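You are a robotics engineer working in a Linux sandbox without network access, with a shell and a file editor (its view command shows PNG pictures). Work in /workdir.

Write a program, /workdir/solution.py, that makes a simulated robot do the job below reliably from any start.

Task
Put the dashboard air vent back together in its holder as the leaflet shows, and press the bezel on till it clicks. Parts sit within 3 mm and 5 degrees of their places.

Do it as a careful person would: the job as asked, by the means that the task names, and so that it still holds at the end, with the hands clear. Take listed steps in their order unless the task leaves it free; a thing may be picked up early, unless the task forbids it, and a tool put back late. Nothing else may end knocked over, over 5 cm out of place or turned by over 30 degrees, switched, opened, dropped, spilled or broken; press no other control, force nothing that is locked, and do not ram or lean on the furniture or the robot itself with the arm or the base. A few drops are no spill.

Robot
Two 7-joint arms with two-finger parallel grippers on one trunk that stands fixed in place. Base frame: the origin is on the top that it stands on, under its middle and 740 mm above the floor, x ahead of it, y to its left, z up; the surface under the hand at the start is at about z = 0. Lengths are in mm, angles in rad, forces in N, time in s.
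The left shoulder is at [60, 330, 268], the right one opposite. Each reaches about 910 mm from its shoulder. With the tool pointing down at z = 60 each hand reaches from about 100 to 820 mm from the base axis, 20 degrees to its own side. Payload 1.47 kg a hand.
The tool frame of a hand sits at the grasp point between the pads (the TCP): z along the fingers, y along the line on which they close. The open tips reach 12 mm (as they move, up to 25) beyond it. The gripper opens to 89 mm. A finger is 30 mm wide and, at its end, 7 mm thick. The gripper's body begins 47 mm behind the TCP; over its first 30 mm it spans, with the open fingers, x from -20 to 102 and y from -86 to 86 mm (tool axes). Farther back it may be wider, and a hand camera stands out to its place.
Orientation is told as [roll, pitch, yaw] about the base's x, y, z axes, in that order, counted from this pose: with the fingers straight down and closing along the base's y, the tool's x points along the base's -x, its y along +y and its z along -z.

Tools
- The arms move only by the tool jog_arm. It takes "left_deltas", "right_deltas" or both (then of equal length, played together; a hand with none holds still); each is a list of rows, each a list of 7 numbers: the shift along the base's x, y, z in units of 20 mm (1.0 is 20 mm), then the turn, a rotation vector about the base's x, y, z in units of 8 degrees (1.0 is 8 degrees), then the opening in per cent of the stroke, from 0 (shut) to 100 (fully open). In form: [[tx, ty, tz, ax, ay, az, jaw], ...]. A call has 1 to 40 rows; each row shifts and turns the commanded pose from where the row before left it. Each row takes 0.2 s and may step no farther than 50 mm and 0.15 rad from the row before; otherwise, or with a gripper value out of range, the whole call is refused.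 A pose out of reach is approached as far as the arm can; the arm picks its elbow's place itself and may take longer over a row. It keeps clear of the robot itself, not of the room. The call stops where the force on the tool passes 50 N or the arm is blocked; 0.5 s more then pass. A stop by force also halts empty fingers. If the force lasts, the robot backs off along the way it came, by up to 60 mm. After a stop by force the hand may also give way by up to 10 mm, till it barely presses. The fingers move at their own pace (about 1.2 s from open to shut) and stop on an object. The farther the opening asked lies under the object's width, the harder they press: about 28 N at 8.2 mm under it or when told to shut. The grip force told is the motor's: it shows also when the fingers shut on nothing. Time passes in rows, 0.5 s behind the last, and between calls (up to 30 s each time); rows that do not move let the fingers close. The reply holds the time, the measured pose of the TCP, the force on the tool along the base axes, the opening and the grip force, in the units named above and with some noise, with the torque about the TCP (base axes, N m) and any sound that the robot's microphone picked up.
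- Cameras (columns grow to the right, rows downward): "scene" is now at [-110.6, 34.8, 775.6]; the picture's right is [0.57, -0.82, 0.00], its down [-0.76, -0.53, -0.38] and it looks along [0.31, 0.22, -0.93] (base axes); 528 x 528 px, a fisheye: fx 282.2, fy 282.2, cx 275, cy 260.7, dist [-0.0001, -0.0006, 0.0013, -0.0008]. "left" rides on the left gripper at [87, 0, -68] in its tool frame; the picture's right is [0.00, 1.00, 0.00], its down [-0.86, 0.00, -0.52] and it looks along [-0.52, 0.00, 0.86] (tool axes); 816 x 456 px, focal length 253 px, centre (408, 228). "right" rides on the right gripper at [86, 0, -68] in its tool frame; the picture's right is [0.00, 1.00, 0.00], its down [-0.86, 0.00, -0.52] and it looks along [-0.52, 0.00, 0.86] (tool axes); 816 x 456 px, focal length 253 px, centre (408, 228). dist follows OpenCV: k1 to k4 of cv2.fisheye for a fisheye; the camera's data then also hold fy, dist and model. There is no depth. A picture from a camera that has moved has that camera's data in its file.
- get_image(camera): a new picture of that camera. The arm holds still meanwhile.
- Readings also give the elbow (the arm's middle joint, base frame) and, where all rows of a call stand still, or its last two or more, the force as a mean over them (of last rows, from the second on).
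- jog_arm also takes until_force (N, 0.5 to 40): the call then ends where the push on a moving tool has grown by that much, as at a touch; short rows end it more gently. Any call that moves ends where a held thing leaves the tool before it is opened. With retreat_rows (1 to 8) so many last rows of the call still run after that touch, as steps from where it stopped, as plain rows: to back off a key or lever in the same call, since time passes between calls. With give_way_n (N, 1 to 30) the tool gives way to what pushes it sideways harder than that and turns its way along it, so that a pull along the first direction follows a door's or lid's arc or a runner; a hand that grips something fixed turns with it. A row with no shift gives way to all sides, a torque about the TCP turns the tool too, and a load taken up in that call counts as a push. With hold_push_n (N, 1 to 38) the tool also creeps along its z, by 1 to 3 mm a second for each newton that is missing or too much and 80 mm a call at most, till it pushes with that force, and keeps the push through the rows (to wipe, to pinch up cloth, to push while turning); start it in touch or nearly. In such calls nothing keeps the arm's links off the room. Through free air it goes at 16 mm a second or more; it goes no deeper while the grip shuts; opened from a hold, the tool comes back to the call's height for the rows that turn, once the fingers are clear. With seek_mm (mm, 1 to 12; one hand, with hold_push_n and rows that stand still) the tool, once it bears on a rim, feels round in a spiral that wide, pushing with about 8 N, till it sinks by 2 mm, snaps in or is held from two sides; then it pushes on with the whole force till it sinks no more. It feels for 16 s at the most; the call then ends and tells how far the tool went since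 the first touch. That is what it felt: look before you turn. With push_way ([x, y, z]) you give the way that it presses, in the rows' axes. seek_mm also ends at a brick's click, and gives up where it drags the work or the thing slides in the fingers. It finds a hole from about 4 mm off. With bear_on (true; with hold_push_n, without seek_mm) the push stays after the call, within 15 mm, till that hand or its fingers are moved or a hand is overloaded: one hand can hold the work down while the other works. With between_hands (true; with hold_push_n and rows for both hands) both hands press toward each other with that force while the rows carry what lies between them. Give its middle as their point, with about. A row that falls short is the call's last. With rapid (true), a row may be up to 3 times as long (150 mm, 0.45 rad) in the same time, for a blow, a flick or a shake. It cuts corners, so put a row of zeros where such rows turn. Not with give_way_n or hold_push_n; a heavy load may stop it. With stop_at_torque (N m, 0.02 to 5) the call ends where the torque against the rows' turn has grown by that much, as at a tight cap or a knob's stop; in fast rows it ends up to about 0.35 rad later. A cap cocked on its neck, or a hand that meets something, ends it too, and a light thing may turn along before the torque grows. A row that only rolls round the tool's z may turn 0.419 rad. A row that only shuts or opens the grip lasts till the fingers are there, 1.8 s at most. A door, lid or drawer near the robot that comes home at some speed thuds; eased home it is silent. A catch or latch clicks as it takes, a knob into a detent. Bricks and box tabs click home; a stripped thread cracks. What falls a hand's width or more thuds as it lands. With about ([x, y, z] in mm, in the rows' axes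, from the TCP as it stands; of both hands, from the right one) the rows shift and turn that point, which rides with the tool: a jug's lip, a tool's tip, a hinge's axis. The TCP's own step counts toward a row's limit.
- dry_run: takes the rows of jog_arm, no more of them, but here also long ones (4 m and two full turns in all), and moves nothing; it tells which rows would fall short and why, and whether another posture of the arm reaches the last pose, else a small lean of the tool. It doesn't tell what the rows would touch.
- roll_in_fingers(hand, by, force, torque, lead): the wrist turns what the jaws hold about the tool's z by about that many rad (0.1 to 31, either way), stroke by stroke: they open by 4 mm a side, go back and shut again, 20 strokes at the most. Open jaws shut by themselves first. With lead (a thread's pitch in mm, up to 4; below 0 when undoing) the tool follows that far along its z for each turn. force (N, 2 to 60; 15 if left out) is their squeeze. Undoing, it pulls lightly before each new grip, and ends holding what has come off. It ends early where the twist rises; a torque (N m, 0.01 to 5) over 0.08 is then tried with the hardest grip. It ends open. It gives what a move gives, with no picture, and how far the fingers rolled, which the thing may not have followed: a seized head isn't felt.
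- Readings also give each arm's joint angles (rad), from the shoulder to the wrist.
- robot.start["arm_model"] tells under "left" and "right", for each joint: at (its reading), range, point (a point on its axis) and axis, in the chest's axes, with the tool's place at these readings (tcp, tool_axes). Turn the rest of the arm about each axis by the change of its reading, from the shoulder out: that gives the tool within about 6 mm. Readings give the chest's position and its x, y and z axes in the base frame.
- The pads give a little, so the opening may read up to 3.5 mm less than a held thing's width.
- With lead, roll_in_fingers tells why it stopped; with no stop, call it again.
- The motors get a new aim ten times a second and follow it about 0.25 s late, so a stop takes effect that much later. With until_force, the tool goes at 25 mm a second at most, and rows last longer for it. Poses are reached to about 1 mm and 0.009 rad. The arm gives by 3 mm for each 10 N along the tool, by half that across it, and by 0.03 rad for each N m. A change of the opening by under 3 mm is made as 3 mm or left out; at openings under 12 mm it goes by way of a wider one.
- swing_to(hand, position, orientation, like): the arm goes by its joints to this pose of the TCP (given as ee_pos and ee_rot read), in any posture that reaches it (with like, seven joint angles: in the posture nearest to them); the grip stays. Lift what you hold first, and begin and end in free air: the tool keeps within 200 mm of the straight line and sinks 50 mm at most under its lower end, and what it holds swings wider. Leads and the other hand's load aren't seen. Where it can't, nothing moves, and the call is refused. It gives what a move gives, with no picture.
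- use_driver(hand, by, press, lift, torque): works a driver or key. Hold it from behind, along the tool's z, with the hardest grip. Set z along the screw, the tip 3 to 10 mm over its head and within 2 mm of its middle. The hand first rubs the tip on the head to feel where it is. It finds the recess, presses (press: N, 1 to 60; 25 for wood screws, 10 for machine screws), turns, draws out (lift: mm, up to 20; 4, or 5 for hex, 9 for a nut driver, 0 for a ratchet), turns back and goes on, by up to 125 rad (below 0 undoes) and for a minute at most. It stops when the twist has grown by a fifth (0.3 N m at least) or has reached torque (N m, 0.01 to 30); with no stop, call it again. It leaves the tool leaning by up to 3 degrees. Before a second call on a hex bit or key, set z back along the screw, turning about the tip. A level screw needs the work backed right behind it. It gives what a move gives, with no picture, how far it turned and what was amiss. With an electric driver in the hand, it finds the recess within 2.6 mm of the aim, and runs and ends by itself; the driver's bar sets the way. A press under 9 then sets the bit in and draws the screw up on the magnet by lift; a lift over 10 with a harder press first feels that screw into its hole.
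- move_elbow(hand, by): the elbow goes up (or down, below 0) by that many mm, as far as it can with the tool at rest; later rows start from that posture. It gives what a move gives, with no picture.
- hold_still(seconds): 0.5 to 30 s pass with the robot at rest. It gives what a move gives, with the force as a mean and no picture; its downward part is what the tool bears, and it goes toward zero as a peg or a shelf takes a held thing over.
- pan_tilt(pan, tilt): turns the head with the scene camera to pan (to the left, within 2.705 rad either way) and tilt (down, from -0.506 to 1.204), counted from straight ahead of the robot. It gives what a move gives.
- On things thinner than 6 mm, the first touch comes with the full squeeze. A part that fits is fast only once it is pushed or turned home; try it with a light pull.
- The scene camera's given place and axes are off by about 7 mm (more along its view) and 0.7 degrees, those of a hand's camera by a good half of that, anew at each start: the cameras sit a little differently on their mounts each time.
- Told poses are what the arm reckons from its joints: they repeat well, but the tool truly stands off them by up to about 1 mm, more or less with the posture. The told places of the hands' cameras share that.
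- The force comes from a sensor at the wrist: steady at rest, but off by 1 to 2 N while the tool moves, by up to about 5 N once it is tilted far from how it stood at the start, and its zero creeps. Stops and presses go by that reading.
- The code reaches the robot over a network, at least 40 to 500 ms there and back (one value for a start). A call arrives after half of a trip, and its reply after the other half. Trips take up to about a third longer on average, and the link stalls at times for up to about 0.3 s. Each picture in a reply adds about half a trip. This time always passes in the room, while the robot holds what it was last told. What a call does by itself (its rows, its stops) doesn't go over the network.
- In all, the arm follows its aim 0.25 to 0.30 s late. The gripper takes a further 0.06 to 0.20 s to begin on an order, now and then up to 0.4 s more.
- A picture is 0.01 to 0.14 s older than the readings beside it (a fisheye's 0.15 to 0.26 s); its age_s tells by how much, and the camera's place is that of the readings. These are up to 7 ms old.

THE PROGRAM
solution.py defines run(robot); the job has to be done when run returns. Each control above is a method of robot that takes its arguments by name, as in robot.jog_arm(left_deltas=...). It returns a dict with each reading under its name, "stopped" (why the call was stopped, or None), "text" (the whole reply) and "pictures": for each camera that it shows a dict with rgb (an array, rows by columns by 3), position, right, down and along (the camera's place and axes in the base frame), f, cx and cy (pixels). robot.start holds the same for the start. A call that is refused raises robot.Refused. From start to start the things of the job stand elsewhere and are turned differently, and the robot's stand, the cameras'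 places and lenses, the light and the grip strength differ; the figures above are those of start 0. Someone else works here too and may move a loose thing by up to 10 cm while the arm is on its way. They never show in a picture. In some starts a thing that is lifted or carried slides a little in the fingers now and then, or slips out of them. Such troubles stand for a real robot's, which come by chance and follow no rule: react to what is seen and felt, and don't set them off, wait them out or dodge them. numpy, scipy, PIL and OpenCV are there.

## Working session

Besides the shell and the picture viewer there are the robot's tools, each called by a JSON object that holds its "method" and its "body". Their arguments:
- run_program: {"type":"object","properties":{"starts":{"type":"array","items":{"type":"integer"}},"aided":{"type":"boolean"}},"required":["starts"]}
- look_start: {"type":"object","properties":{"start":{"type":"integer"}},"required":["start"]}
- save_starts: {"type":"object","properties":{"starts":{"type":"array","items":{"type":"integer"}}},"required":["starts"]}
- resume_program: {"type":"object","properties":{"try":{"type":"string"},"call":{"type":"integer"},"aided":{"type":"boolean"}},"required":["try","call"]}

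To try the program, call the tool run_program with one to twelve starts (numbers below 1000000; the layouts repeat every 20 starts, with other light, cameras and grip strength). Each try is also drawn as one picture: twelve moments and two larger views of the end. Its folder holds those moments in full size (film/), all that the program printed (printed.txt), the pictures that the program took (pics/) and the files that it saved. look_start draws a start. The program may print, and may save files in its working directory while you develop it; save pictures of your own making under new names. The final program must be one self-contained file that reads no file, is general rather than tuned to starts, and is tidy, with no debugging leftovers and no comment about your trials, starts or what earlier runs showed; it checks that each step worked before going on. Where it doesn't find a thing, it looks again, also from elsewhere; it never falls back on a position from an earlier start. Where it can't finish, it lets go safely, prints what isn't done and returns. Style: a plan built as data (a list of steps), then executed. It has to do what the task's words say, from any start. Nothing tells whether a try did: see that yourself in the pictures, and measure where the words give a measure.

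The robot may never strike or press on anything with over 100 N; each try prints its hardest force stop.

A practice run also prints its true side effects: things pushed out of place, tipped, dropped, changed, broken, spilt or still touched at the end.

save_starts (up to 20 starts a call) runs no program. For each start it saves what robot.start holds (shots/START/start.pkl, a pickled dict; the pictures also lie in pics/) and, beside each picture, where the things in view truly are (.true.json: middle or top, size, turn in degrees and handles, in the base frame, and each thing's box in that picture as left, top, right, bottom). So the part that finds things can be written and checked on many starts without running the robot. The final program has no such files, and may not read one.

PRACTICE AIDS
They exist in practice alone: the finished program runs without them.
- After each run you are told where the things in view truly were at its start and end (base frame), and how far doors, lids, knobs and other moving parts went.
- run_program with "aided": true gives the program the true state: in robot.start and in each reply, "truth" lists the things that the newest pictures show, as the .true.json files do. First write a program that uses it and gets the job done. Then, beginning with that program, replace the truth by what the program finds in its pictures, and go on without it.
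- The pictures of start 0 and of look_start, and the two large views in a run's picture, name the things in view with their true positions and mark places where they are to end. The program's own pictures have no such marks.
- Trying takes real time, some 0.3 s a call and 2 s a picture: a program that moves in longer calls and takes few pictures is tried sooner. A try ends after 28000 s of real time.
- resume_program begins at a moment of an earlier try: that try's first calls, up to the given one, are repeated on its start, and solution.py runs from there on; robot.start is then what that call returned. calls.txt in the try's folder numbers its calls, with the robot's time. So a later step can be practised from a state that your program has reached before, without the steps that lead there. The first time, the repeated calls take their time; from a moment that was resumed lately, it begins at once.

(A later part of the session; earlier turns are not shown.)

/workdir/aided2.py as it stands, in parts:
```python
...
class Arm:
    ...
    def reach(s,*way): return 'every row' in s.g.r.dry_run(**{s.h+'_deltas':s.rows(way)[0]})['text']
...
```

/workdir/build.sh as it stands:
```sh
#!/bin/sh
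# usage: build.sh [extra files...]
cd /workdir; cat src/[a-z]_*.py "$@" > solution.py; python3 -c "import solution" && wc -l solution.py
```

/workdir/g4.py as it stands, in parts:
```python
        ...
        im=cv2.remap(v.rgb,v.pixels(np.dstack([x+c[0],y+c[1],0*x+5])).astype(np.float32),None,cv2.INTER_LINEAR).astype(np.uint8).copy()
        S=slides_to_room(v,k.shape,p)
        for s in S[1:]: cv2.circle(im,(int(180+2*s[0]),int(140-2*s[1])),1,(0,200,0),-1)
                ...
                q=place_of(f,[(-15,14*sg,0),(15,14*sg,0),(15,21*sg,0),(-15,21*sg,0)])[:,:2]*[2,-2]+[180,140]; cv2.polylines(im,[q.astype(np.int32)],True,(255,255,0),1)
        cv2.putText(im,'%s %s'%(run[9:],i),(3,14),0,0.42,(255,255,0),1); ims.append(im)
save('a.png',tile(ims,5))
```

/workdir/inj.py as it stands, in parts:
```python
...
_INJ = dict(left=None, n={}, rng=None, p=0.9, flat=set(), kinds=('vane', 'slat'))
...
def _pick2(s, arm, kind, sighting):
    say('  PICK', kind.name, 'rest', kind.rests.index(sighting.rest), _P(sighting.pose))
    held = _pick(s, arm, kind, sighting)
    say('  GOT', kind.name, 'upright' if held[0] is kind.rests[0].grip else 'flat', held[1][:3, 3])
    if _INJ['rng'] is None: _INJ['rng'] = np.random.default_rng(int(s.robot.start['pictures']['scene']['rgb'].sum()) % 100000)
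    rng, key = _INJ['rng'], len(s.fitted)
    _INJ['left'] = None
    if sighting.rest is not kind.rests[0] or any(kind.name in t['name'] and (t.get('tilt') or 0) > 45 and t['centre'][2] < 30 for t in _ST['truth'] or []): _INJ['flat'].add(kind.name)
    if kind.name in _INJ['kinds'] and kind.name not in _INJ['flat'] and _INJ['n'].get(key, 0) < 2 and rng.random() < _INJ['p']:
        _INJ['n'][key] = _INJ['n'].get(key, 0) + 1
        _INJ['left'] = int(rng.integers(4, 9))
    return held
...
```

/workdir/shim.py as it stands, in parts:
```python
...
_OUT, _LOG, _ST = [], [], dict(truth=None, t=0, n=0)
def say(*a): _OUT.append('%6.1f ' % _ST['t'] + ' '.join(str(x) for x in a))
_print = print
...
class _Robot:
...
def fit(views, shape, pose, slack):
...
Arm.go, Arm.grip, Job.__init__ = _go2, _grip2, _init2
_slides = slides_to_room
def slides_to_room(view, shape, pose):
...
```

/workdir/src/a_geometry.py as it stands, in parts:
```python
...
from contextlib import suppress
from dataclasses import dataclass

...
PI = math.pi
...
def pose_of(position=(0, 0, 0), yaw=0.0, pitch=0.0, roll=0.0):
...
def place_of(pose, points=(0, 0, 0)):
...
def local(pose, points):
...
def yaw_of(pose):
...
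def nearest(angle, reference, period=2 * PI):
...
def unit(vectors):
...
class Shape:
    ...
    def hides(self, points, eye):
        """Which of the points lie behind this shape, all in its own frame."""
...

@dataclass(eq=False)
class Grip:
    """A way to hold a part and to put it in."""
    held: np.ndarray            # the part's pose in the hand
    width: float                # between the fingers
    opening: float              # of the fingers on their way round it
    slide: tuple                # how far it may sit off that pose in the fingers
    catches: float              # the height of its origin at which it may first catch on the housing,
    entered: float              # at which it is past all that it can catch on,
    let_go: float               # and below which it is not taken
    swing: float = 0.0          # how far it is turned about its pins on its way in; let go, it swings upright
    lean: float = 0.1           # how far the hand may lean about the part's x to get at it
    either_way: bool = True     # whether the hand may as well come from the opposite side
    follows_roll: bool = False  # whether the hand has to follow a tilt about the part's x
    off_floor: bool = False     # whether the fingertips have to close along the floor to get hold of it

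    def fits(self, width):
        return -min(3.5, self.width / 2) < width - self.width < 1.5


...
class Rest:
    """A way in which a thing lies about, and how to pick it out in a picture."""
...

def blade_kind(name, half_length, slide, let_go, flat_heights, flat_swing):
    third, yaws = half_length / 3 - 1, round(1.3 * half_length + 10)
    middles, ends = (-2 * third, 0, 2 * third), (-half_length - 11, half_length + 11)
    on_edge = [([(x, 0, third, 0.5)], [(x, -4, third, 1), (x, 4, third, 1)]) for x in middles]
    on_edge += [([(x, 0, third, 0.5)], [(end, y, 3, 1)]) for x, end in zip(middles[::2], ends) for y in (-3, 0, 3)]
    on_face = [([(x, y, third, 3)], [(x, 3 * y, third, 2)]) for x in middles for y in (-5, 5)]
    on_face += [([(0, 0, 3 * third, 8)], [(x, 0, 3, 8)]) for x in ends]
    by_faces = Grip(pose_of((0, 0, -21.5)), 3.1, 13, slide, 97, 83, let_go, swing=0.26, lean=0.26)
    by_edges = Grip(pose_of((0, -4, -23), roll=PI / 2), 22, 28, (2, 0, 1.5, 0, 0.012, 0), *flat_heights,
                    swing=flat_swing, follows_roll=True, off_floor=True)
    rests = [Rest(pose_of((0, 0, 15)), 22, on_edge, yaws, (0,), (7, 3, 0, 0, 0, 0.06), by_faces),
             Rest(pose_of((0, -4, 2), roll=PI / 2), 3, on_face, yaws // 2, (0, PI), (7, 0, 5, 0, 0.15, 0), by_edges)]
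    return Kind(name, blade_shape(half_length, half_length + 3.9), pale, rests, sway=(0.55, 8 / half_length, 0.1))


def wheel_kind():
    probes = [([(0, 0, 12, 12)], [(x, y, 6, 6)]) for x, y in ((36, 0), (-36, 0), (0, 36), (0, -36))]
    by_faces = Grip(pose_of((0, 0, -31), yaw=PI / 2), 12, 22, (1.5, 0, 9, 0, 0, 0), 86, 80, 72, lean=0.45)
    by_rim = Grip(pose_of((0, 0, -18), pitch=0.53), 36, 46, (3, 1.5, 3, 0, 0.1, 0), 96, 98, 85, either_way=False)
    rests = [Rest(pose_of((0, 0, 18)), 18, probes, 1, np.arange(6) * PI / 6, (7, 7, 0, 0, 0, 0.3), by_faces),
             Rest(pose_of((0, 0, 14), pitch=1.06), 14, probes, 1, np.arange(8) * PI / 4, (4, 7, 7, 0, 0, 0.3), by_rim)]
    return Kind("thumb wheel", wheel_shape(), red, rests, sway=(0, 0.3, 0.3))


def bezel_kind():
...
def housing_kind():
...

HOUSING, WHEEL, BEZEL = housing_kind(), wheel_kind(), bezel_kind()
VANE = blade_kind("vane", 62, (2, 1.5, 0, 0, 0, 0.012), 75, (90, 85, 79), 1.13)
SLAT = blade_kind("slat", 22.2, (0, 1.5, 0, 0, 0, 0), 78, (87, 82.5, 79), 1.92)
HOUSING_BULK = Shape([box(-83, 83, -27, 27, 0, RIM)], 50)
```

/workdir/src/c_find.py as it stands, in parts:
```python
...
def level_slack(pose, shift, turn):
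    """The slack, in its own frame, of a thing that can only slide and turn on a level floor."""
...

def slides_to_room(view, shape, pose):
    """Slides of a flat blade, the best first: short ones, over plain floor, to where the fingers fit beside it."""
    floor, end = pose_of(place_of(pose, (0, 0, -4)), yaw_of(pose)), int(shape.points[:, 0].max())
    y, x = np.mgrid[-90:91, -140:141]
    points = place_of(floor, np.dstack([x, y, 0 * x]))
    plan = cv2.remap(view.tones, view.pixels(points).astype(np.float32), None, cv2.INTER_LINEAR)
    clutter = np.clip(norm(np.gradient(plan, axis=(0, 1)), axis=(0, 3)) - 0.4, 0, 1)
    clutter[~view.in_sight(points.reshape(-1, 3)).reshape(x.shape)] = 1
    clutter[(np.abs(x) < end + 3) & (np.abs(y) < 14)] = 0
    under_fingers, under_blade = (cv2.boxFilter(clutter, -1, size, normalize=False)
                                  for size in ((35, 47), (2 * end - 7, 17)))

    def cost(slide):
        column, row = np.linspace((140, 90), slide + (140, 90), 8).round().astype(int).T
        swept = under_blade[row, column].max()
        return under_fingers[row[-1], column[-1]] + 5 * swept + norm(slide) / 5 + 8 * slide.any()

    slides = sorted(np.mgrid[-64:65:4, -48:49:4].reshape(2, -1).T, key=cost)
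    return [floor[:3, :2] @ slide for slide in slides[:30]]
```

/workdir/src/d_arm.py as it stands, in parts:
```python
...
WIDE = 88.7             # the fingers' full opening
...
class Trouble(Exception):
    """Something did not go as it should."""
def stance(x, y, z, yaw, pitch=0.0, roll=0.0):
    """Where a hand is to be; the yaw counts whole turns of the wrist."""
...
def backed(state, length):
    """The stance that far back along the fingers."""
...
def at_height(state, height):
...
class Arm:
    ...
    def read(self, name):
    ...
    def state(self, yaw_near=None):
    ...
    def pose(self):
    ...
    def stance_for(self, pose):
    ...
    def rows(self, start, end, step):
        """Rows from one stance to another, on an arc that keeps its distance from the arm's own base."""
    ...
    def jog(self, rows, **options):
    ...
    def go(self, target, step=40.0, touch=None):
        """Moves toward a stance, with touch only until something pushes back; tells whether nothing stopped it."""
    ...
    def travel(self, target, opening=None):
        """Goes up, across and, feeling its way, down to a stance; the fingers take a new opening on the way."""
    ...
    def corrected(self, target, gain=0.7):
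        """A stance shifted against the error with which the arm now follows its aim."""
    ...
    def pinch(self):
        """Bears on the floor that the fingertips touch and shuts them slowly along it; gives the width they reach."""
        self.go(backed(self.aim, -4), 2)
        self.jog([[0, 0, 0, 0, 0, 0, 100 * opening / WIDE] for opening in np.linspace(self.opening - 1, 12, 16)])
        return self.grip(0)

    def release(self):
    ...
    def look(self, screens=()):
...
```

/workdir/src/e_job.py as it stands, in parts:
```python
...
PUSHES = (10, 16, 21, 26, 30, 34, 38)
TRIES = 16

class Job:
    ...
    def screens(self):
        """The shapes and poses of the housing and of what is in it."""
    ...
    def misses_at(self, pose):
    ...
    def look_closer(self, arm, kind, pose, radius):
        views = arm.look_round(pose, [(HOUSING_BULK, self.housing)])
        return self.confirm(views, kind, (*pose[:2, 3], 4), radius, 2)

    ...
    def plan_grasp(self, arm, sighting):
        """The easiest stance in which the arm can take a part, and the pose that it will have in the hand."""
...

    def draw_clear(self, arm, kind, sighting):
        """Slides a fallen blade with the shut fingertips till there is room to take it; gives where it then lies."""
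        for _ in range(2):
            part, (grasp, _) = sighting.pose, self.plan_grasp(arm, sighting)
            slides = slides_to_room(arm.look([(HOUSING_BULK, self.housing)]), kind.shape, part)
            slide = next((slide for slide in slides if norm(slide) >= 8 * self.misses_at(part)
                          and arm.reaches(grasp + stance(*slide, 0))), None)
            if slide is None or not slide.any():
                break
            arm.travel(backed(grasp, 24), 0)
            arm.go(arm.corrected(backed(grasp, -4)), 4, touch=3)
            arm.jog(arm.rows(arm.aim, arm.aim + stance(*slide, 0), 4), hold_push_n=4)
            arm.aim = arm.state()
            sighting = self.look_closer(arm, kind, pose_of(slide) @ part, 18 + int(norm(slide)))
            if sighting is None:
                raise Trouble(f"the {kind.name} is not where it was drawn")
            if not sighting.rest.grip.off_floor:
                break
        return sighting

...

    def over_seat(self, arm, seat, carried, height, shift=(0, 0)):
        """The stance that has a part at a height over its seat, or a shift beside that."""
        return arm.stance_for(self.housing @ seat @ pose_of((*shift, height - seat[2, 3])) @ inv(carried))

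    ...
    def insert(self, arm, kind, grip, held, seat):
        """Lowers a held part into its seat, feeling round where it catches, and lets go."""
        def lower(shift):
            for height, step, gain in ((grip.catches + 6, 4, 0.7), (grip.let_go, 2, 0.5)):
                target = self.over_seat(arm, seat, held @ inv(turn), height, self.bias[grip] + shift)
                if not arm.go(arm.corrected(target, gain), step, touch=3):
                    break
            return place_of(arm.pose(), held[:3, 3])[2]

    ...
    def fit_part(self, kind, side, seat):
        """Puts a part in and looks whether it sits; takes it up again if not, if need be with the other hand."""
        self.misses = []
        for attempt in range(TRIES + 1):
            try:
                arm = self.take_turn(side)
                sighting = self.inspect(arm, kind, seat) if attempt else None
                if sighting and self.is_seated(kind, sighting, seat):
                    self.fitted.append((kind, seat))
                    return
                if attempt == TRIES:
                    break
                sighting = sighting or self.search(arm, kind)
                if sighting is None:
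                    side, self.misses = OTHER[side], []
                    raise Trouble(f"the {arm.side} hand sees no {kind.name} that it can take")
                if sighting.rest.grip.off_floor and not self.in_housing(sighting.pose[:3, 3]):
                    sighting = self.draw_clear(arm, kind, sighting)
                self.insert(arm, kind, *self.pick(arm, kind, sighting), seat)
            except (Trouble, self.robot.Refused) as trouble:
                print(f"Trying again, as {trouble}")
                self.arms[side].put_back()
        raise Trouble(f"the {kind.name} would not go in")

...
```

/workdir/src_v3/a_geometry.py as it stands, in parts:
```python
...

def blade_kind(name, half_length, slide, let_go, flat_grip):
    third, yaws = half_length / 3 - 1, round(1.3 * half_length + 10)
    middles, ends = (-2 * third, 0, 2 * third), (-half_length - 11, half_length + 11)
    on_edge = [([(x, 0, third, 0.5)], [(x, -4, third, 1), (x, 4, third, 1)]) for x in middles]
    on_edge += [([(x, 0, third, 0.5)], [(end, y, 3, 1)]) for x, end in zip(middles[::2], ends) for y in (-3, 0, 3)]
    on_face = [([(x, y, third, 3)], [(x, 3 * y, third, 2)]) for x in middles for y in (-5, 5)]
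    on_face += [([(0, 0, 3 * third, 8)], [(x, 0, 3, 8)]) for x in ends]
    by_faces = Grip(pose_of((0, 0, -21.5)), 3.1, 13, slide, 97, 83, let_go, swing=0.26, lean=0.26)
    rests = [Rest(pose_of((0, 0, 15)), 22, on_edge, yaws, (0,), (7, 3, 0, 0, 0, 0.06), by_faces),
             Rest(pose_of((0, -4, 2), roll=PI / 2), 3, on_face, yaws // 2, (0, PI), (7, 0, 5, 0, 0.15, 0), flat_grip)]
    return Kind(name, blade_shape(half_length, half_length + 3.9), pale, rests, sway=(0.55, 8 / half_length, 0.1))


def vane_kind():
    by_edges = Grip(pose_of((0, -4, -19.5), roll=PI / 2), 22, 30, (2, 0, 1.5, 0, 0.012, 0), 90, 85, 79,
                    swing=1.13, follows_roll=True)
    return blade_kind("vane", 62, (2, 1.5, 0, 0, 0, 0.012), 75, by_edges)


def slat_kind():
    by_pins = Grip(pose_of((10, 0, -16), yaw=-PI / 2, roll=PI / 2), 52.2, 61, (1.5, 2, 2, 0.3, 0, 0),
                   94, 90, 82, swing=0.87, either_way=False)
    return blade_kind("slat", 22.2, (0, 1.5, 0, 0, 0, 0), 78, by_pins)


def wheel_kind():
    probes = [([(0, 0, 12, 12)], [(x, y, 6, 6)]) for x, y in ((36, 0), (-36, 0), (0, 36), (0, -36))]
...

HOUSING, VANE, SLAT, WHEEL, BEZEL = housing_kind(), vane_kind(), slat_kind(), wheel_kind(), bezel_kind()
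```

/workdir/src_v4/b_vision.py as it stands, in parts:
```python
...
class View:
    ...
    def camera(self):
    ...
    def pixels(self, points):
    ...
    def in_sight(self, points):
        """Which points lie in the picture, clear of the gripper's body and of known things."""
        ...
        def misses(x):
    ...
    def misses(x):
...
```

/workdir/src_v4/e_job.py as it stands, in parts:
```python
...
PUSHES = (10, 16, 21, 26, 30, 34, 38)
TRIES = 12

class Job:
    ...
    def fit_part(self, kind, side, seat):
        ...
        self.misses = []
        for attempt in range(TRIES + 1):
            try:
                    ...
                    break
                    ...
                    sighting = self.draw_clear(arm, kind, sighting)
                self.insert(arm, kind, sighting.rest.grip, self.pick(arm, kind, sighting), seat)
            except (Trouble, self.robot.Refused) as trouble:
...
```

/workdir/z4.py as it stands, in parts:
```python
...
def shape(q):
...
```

```bash
cd /workdir && cat > exp_slide.py <<'EOF'

VARIANTS = [(2, -18), (0, -12), (4, -12), (1, 14), (0, 14), (2, -14), (4, 14), (1, -14), (-1, 14), (-1, -14), (2, 14), (0, -14)]
def run(robot):
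    r = _Robot(robot); job = Job(r); arm = job.arms['left']; job.housing = pose_of((250, 150, 0), -PI / 2)
    arm.aim = arm.state(-PI / 2); arm.opening = float(arm.read('width'))
    def truth():
        arm.look()
        t = min((t for t in _ST['truth'] if 'slat' in t['name']), key=lambda t: norm(t['centre'][:2] - arm.aim[:2]))
        return t, np.array([t['centre'][:2] for t in _ST['truth'] if 'blue' in t['name']][0])
    try:
        t, tray = truth()
        for push, dy in VARIANTS:
            s = min((arm.stance_for(pose_of((*t['centre'][:2], 26), math.radians(t['yaw']) + k)) for k in (0, PI)), key=arm.strain)
            arm.opening = 0
            if arm.aim[2] > 100: arm.go(at_height(s, arm.aim[2]))
            arm.go(at_height(s, 44), 15); arm.go(arm.corrected(s), 4, touch=3); z0 = arm.state()[2]; f0 = arm.read('wrist_force')[2]
            way = np.array([math.cos(math.radians(t['yaw'])), math.sin(math.radians(t['yaw']))]); way *= dy * np.sign(way[1])
            arm.jog(arm.rows(arm.aim, arm.aim + stance(*way, 0.5 * push if push < 0 else 0, 0), 4), **(dict(hold_push_n=push) if push > 0 else {}))
            arm.aim = arm.state(); f1 = arm.read('wrist_force'); stop = bool(arm.reply['stopped'])
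            arm.go(at_height(arm.aim, 75), 15); t2, tray2 = truth()
            _print('push', push, 'way', way, 'z %.1f F %.1f' % (z0, f0), f1, stop, 'slat', np.subtract(t2['centre'][:2], t['centre'][:2]), 'tray', tray2 - tray)
            t, tray = t2, tray2
    except Exception: _print(_tb.format_exc())
EOF
./build.sh shim.py exp_slide.py
```

```text
1215 solution.py
```

{"method": "resume_program", "body": {"try": "027_start11", "call": 416, "aided": true}}

```text
start 11: the program ran to its end; ended at 864 s after 62 calls; force stops 0; side effects: none; picture: runs/029_start11/film.png
truly, at the start (base frame, mm): silver slat middle [202.0, 435.0, 15.0], turned -91.0 degrees; silver slat middle [247.0, 434.0, 15.0], turned -91.0 degrees; silver slat middle [292.0, 433.0, 15.0], turned -91.0 degrees; silver slat middle [200.0, 351.0, 15.0], turned -91.0 degrees; silver slat middle [245.0, 350.0, 15.0], turned -91.0 degrees; silver slat middle [290.0, 349.0, 15.0], turned -91.0 degrees; white vane middle [187.0, -74.0, 15.0], turned -90.0 degrees; white vane middle [227.0, -74.0, 15.0], turned -90.0 degrees; red thumb wheel middle [210.0, -192.0, 22.0], turned -90.0 degrees; black bezel middle [302.0, -107.0, 11.0], turned -90.0 degrees; air vent leaflet middle [548.0, 187.0, 133.0], turned -90.0 degrees; vent housing middle [250.0, 150.0, 51.0], turned -90.0 degrees; vent holder middle [250.0, 150.0, 19.0], turned -90.0 degrees; grey parts tray middle [256.0, -108.0, 7.0], turned -90.0 degrees; garage door section middle [826.0, 39.0, 427.0], turned to -0.0 degrees (shut 0.0, open 95.0)
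truly, at the end (base frame, mm): silver slat middle [231.0, 430.0, 6.0], turned -111.0 degrees; white vane middle [262.0, 166.0, 46.0], turned -90.0 degrees; red thumb wheel middle [210.0, -190.0, 22.0], turned -90.0 degrees; black bezel middle [302.0, -105.0, 11.0], turned -90.0 degrees; blue parts tray middle [247.0, 403.0, 6.0], turned -93.0 degrees; grey parts tray middle [255.0, -105.0, 7.0], turned -90.0 degrees; vent holder middle [250.0, 150.0, 19.0], turned -90.0 degrees; vent housing middle [250.0, 151.0, 51.0], turned -90.0 degrees; teal towel middle [503.0, -395.0, 20.0], its own corners [[523.0, -391.0, 1.0], [573.0, -454.0, 1.0], [517.0, -434.0, 51.0], [436.0, -300.0, 1.0]], 29% lying open; air vent leaflet middle [548.0, 187.0, 133.0], turned -90.0 degrees
truly, parts that move: garage door section turns from 0 (shut) to 95 (open) degrees: -0 at the start, -0 to -0 on the way, -0 at the end
push 2 way [ -3.1 -17.7] z 32.1 F 1.3 [-1.5  0.1  3.5] False slat [  0. -13.] tray [0. 0.]
push 0 way [ -1.3 -11.9] z 31.7 F 2.2 [-1.2  0.6  2.1] False slat [-1. -7.] tray [0. 0.]
push 4 way [ -1. -12.] z 31.8 F 1.8 [-0.7  0.9  4. ] False slat [ 1. -9.] tray [0. 0.]
push 1 way [ 1. 14.] z 31.8 F 1.9 [-1.3 -0.2  1. ] False slat [-5.  9.] tray [0. 1.]
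push 0 way [ 5.5 12.9] z 31.7 F 1.9 [-1.4  0.5  0.4] False slat [5. 8.] tray [2. 8.]
push 2 way [ -6.4 -12.5] z 31.9 F 1.5 [-1.   0.1  1.2] False slat [ 0. -9.] tray [0. 0.]
push 4 way [ 6.4 12.5] z 31.8 F 2.2 [-1.6 -0.8  3.8] False slat [5. 8.] tray [1. 2.]
push 1 way [ -6.6 -12.4] z 32.0 F 1.7 [-1.   0.5  0.2] False slat [-2. -9.] tray [0. 0.]
push -1 way [ 5.7 12.8] z 32.0 F 1.5 [-1.6 -0.7  3.6] False slat [3. 9.] tray [0. 0.]
push -1 way [ -5.9 -12.7] z 31.9 F 1.8 [-0.3  0.8  3.2] False slat [-3. -8.] tray [0. 0.]
push 2 way [ 5.5 12.9] z 31.7 F 2.2 [-1.6 -0.6  3.3] False slat [4. 8.] tray [0. 0.]
push 0 way [ -5.5 -12.9] z 31.7 F 2.1 [-1.3  0.7  0.5] False slat [-4. -9.] tray [0. 0.]
```

```bash
cd /workdir && cp -r src src_v5 && python3 - <<'EOF'
def sub(path, old, new):
    s = open(path).read(); assert s.count(old) == 1, (path, old, s.count(old)); open(path, 'w').write(s.replace(old, new))
def cut(path, a, b, new):
    s = open(path).read(); i = s.index(a); j = s.index(b, i) if b else len(s); open(path, 'w').write(s[:i] + new + s[j:])
A, C, D, E = 'src/a_geometry.py', 'src/c_find.py', 'src/d_arm.py', 'src/e_job.py'
sub(A, 'from dataclasses import dataclass', 'from dataclasses import dataclass, replace')
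cut(A, '    off_floor: bool = False', '\n\n@dataclass(eq=False)\nclass Rest', '''    off_floor: bool = False     # whether the fingertips have to close along the floor to get hold of it,
    leeway: int = 0             # and how far to either side they may then go to find room
''')
sub(A, 'def blade_kind(name, half_length, slide, let_go, flat_heights, flat_swing):', 'def blade_kind(name, half_length, slide, let_go, flat_grip):')
cut(A, '    by_edges = Grip(', '    rests = [Rest(pose_of((0, 0, 15))', '')
sub(A, '(7, 0, 5, 0, 0.15, 0), by_edges)]', '(7, 0, 5, 0, 0.15, 0), flat_grip)]')
sub(A, 'def wheel_kind():', '''def vane_kind():
    by_edges = Grip(pose_of((0, -4, -23), roll=PI / 2), 22, 28, (2, 0, 1.5, 0, 0.012, 0), 90, 85, 79,
                    swing=1.13, follows_roll=True, off_floor=True, leeway=24)
    return blade_kind("vane", 62, (2, 1.5, 0, 0, 0, 0.012), 75, by_edges)


def slat_kind():
    by_pins = Grip(pose_of((0, 0, -19), yaw=-PI / 2, roll=PI / 2), 52.2, 60, (1.5, 0, 2, 0.15, 0, 0), 85, 87, 81,
                   swing=PI / 2, lean=0.05, off_floor=True, leeway=10)
    return blade_kind("slat", 22.2, (0, 1.5, 0, 0, 0, 0), 78, by_pins)


def wheel_kind():''')
cut(A, 'HOUSING, WHEEL, BEZEL =', 'HOUSING_BULK', 'HOUSING, VANE, SLAT, WHEEL, BEZEL = housing_kind(), vane_kind(), slat_kind(), wheel_kind(), bezel_kind()\n')
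cut(C, 'def slides_to_room', None, '''def find_room(view, shape, pose, grip, least):
    """A slide for a flat blade, of at least a given length, and a grip with which the fingers then find plain floor."""
    floor = pose_of(pose[:3, 3], yaw_of(pose @ inv(grip.held)))
    y, x = np.mgrid[-120:121, -120:121]
    points = place_of(floor, np.dstack([x, y, 0 * x]))
    plan = cv2.remap(view.tones, view.pixels(points).astype(np.float32), None, cv2.INTER_LINEAR)
    points, eye = points.reshape(-1, 3), view.camera()[:3, 3]
    blade = shape.hides(local(pose, points - (0, 0, 2)), local(pose, eye)).reshape(x.shape).astype(float)
    clutter = np.clip(norm(np.gradient(plan, axis=(0, 1)), axis=(0, 3)) - 0.4, 0, 1).astype(float)
    clutter[~view.in_sight(points).reshape(x.shape)] = 1
    clutter[cv2.dilate(blade, np.ones((7, 7))) > 0] = 0
    fingers = (np.abs(x) < 18) & (np.abs(np.abs(y + grip.held[1, 3]) - grip.opening / 2 - 2) < 8)
    under_fingers, under_blade = (cv2.filter2D(clutter, -1, kernel)
                                  for kernel in (fingers.astype(float), cv2.erode(blade, np.ones((5, 5)))))
    along, across, shifts = np.mgrid[-40:41:2, -40:41:2, -grip.leeway:grip.leeway + 1:2].reshape(3, -1)
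    length = np.hypot(along, across)
    swept = np.max([under_blade[120 + across * k // 8, 120 + along * k // 8] for k in range(9)], axis=0)
    cost = (under_fingers[120 + across, 120 + along + shifts] + 0.2 * np.abs(shifts)
            + 5 * swept + 0.3 * length + 10 * (length > 0) + 1e6 * (length < least))
    best = cost.argmin()
    return floor[:3, :2] @ (along[best], across[best]), replace(grip, held=pose_of((-shifts[best], 0, 0)) @ grip.held)
''')
sub(D, '''self.go(backed(self.aim, -4), 2)
        self.jog([[0, 0, 0, 0, 0, 0, 100 * opening / WIDE] for opening in np.linspace(self.opening - 1, 12, 16)])
        return self.grip(0)
''', '''self.go(backed(self.aim, -3), 2)
        self.jog([[0, 0, 0, 0, 0, 0, 100 * (self.opening - closed) / WIDE] for closed in range(1, 17)])
''')
sub(D, 'shuts them slowly along it; gives the width they reach."""', 'draws them slowly together along it."""')
cut(E, '    def draw_clear(', '    def over_seat(', '''    def slide_blade(self, arm, part, slide):
        """Draws a flat blade over the floor under the shut fingertips; it lags a little behind them."""
        middle = place_of(part, (0, 0, -4)) + (0, 0, 22)
        touch = min((arm.stance_for(pose_of(middle, yaw_of(part) + flip)) for flip in (0, PI)), key=arm.strain)
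        arm.travel(backed(touch, 24), 0)
        arm.go(arm.corrected(touch), 4, touch=3)
        arm.go(arm.aim + stance(*(slide + 4 * unit(slide) - (0, 0, 0.5)), 0), 4)

    def make_room(self, arm, kind, sighting):
        """Settles where the fingers are to take a flat blade, sliding it first if they would land on something."""
        for slides_left in (2, 1, 0):
            part, view = sighting.pose, arm.look([(HOUSING_BULK, self.housing)])
            slide, grip = find_room(view, kind.shape, part, sighting.rest.grip, 8 * self.misses_at(part))
            if not slide.any() or not slides_left:
                return replace(sighting, rest=replace(sighting.rest, grip=grip))
            self.slide_blade(arm, part, slide)
            sighting = self.look_closer(arm, kind, pose_of(slide) @ part, 18 + int(norm(slide)))
            if sighting is None or not sighting.rest.grip.off_floor:
                raise Trouble(f"the {kind.name} does not lie where it was slid")

    def pick(self, arm, kind, sighting):
        """Takes hold of a part, after a last look at it; gives its pose in the hand."""
        grip, part = sighting.rest.grip, sighting.pose
        self.misses.append(part)
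        grasp, held = self.plan_grasp(arm, sighting)
        arm.travel(backed(grasp, 27), grip.opening)
        seen, support = fit([arm.look(self.screens())], kind.shape, part, level_slack(part, 3, 0.03))
        if support < 0.42:
            raise Trouble(f"the {kind.name} is no longer where it was seen")
        grasp[:4] += *(seen - part)[:3, 3], nearest(yaw_of(seen) - yaw_of(part), 0)
        arm.go(arm.corrected(backed(grasp, -4 * grip.off_floor)), 4, touch=4)
        if norm((arm.state() - grasp)[:3]) > 5:
            raise Trouble(f"the fingers did not get round the {kind.name}")
        held[0, 3], _, held[2, 3] = local(arm.pose(), seen[:3, 3])
        if grip.off_floor:
            arm.pinch()
        if not -min(3.5, grip.width / 2) < arm.grip(0) - grip.width < 1.5:
            arm.grip(grip.opening)
            raise Trouble(f"the fingers did not close on the {kind.name}")
        arm.load, arm.taken_at = grip.width, grasp
        self.misses.pop()
        return held

''')
sub(E, 'self.draw_clear(arm', 'self.make_room(arm')
sub(E, 'self.insert(arm, kind, *self.pick(arm, kind, sighting), seat)', 'self.insert(arm, kind, sighting.rest.grip, self.pick(arm, kind, sighting), seat)')
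sub(E, 'TRIES = 16', 'TRIES = 12')
s = open('shim.py').read(); a, b = s.index('_slides = slides_to_room'), s.index('_jog0 =')
open('shim.py', 'w').write(s[:a] + '''_room = find_room
def find_room(view, *a):
    r = _room(view, *a); say('  SLIDES', view.id, r[0][:2], 'held', r[1].held[:3, 3]); return r
''' + s[b:])
sub('inj.py', "'upright' if held[0] is kind.rests[0].grip else 'flat', held[1][:3, 3])", "held[:3, 3])")
s = open('g4.py').read(); a, b = s.index('        S=slides_to_room'), s.index('        cv2.putText')
open('g4.py', 'w').write(s[:a] + '''        t0=time.time(); s,g=find_room(v,k.shape,p,k.rests[1].grip,0); t0=time.time()-t0
        cv2.arrowedLine(im,(180,140),(int(180+2*s[0]),int(140-2*s[1])),(255,0,0),2)
        f=pose_of(s)@pose_of(p[:3,3],yaw_of(p),0,PI/2)@inv(g.held); h=g.opening/2
        for sg in (-1,1):
            q=(place_of(f,[(-15,h*sg,0),(15,h*sg,0),(15,(h+7)*sg,0),(-15,(h+7)*sg,0)])[:,:2]-c)*[2,-2]+[180,140]; cv2.polylines(im,[q.astype(np.int32)],True,(255,255,0),1)
''' + s[b:])
EOF
./build.sh && grep -h SLIDES runs/027_start1[124]/out.txt | awk '{printf "%s ", $3}'; python3 g4.py 020_start5:78,123 020_start1:64,77,122,176 020_start8:84,94 027_start13:97,109,121 027_start11:102,23 027_start12:98,122,158 027_start14:114,34 
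```

```text
1118 solution.py
21 28 31 102 105 114 117 126 133 140 147 154 157 166 169 178 181 188 191 200 203 21 98 101 110 113 122 125 134 137 146 149 158 161 170 173 182 185 22 25 34 37 55 114 117 126 133 140 147 154 161 168 171 178 185 Traceback (most recent call last):
  File "/workdir/g4.py", line 8, in <module>
    pre=T[:T.index('SLIDES %s '%i)]
           ~~~~~~~^^^^^^^^^^^^^^^^
ValueError: substring not found
```

```bash
cd /workdir && python3 g4.py 020_start5:78,123 020_start1:64,77,122,176 020_start8:84,94 027_start13:97,109,121 027_start11:102,21,28 027_start12:21,98,122,158 027_start14:114,34 
```

```text
(no output)
```

View /workdir/pics/a.png

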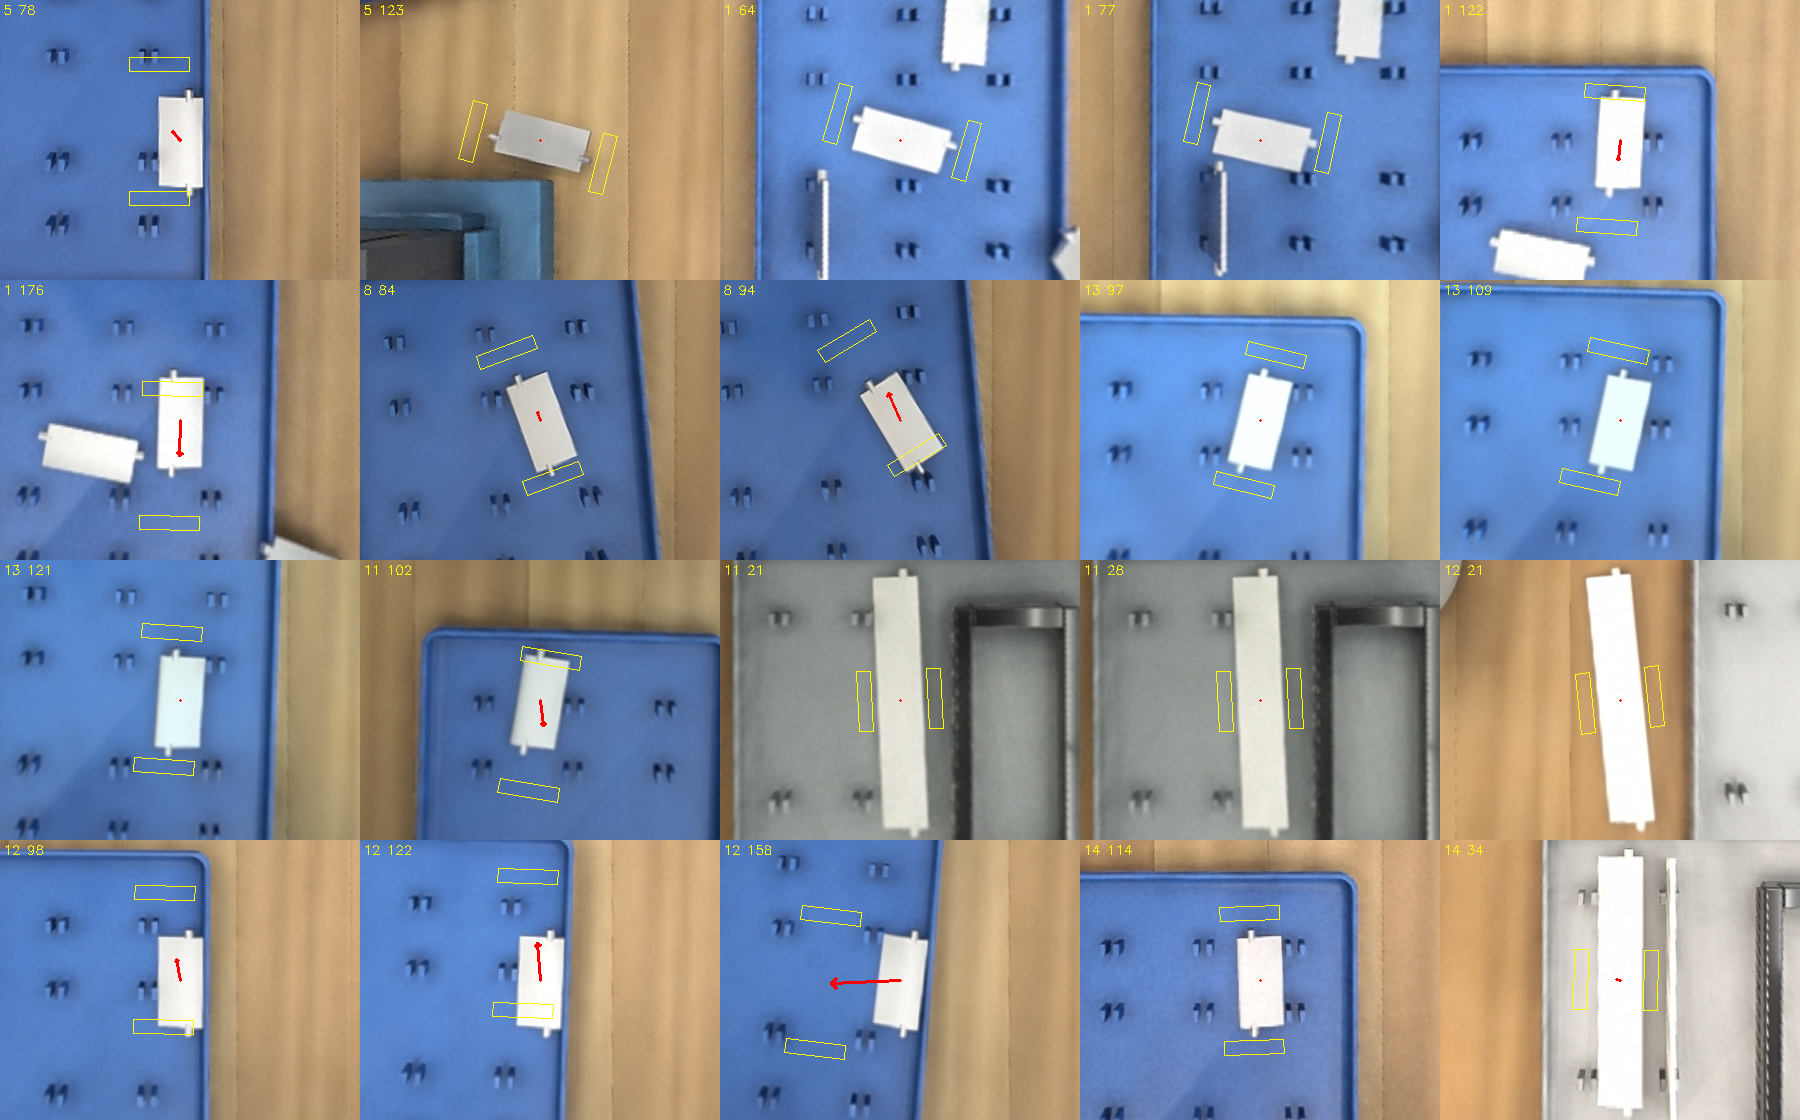

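```bash
cd /workdir && python3 - <<'EOF'
def sub(path, old, new):
    s = open(path).read(); assert s.count(old) == 1, (path, old, s.count(old)); open(path, 'w').write(s.replace(old, new))
C = 'src/c_find.py'
sub(C, '''    length = np.hypot(along, across)
''', '''    length, sideways = np.hypot(along, across), np.abs(along * grip.held[1, 0] - across * grip.held[0, 0])
''')
sub(C, '+ 5 * swept + 0.3 * length + 10', '+ 5 * swept + 0.3 * length + 0.8 * sideways + 10')
sub('inj.py', '''    if sighting.rest is not kind.rests[0] or any(kind.name in t['name'] and (t.get('tilt') or 0) > 45 and t['centre'][2] < 30 for t in _ST['truth'] or []): _INJ['flat'].add(kind.name)''',
 '''    if sighting.rest is not kind.rests[0] or sum(kind.name in t['name'] and (t.get('tilt') or 0) > 45 and t['centre'][2] < 30 for t in _ST['truth'] or []) > (kind is SLAT): _INJ['flat'].add(kind.name)''')
EOF
python3 g4.py 020_start5:78 020_start1:122,176 020_start8:94 027_start11:102 027_start12:98,122,158 027_start14:34 027_start13:121; ./build.sh shim.py inj.py
```

```text
1215 solution.py
```

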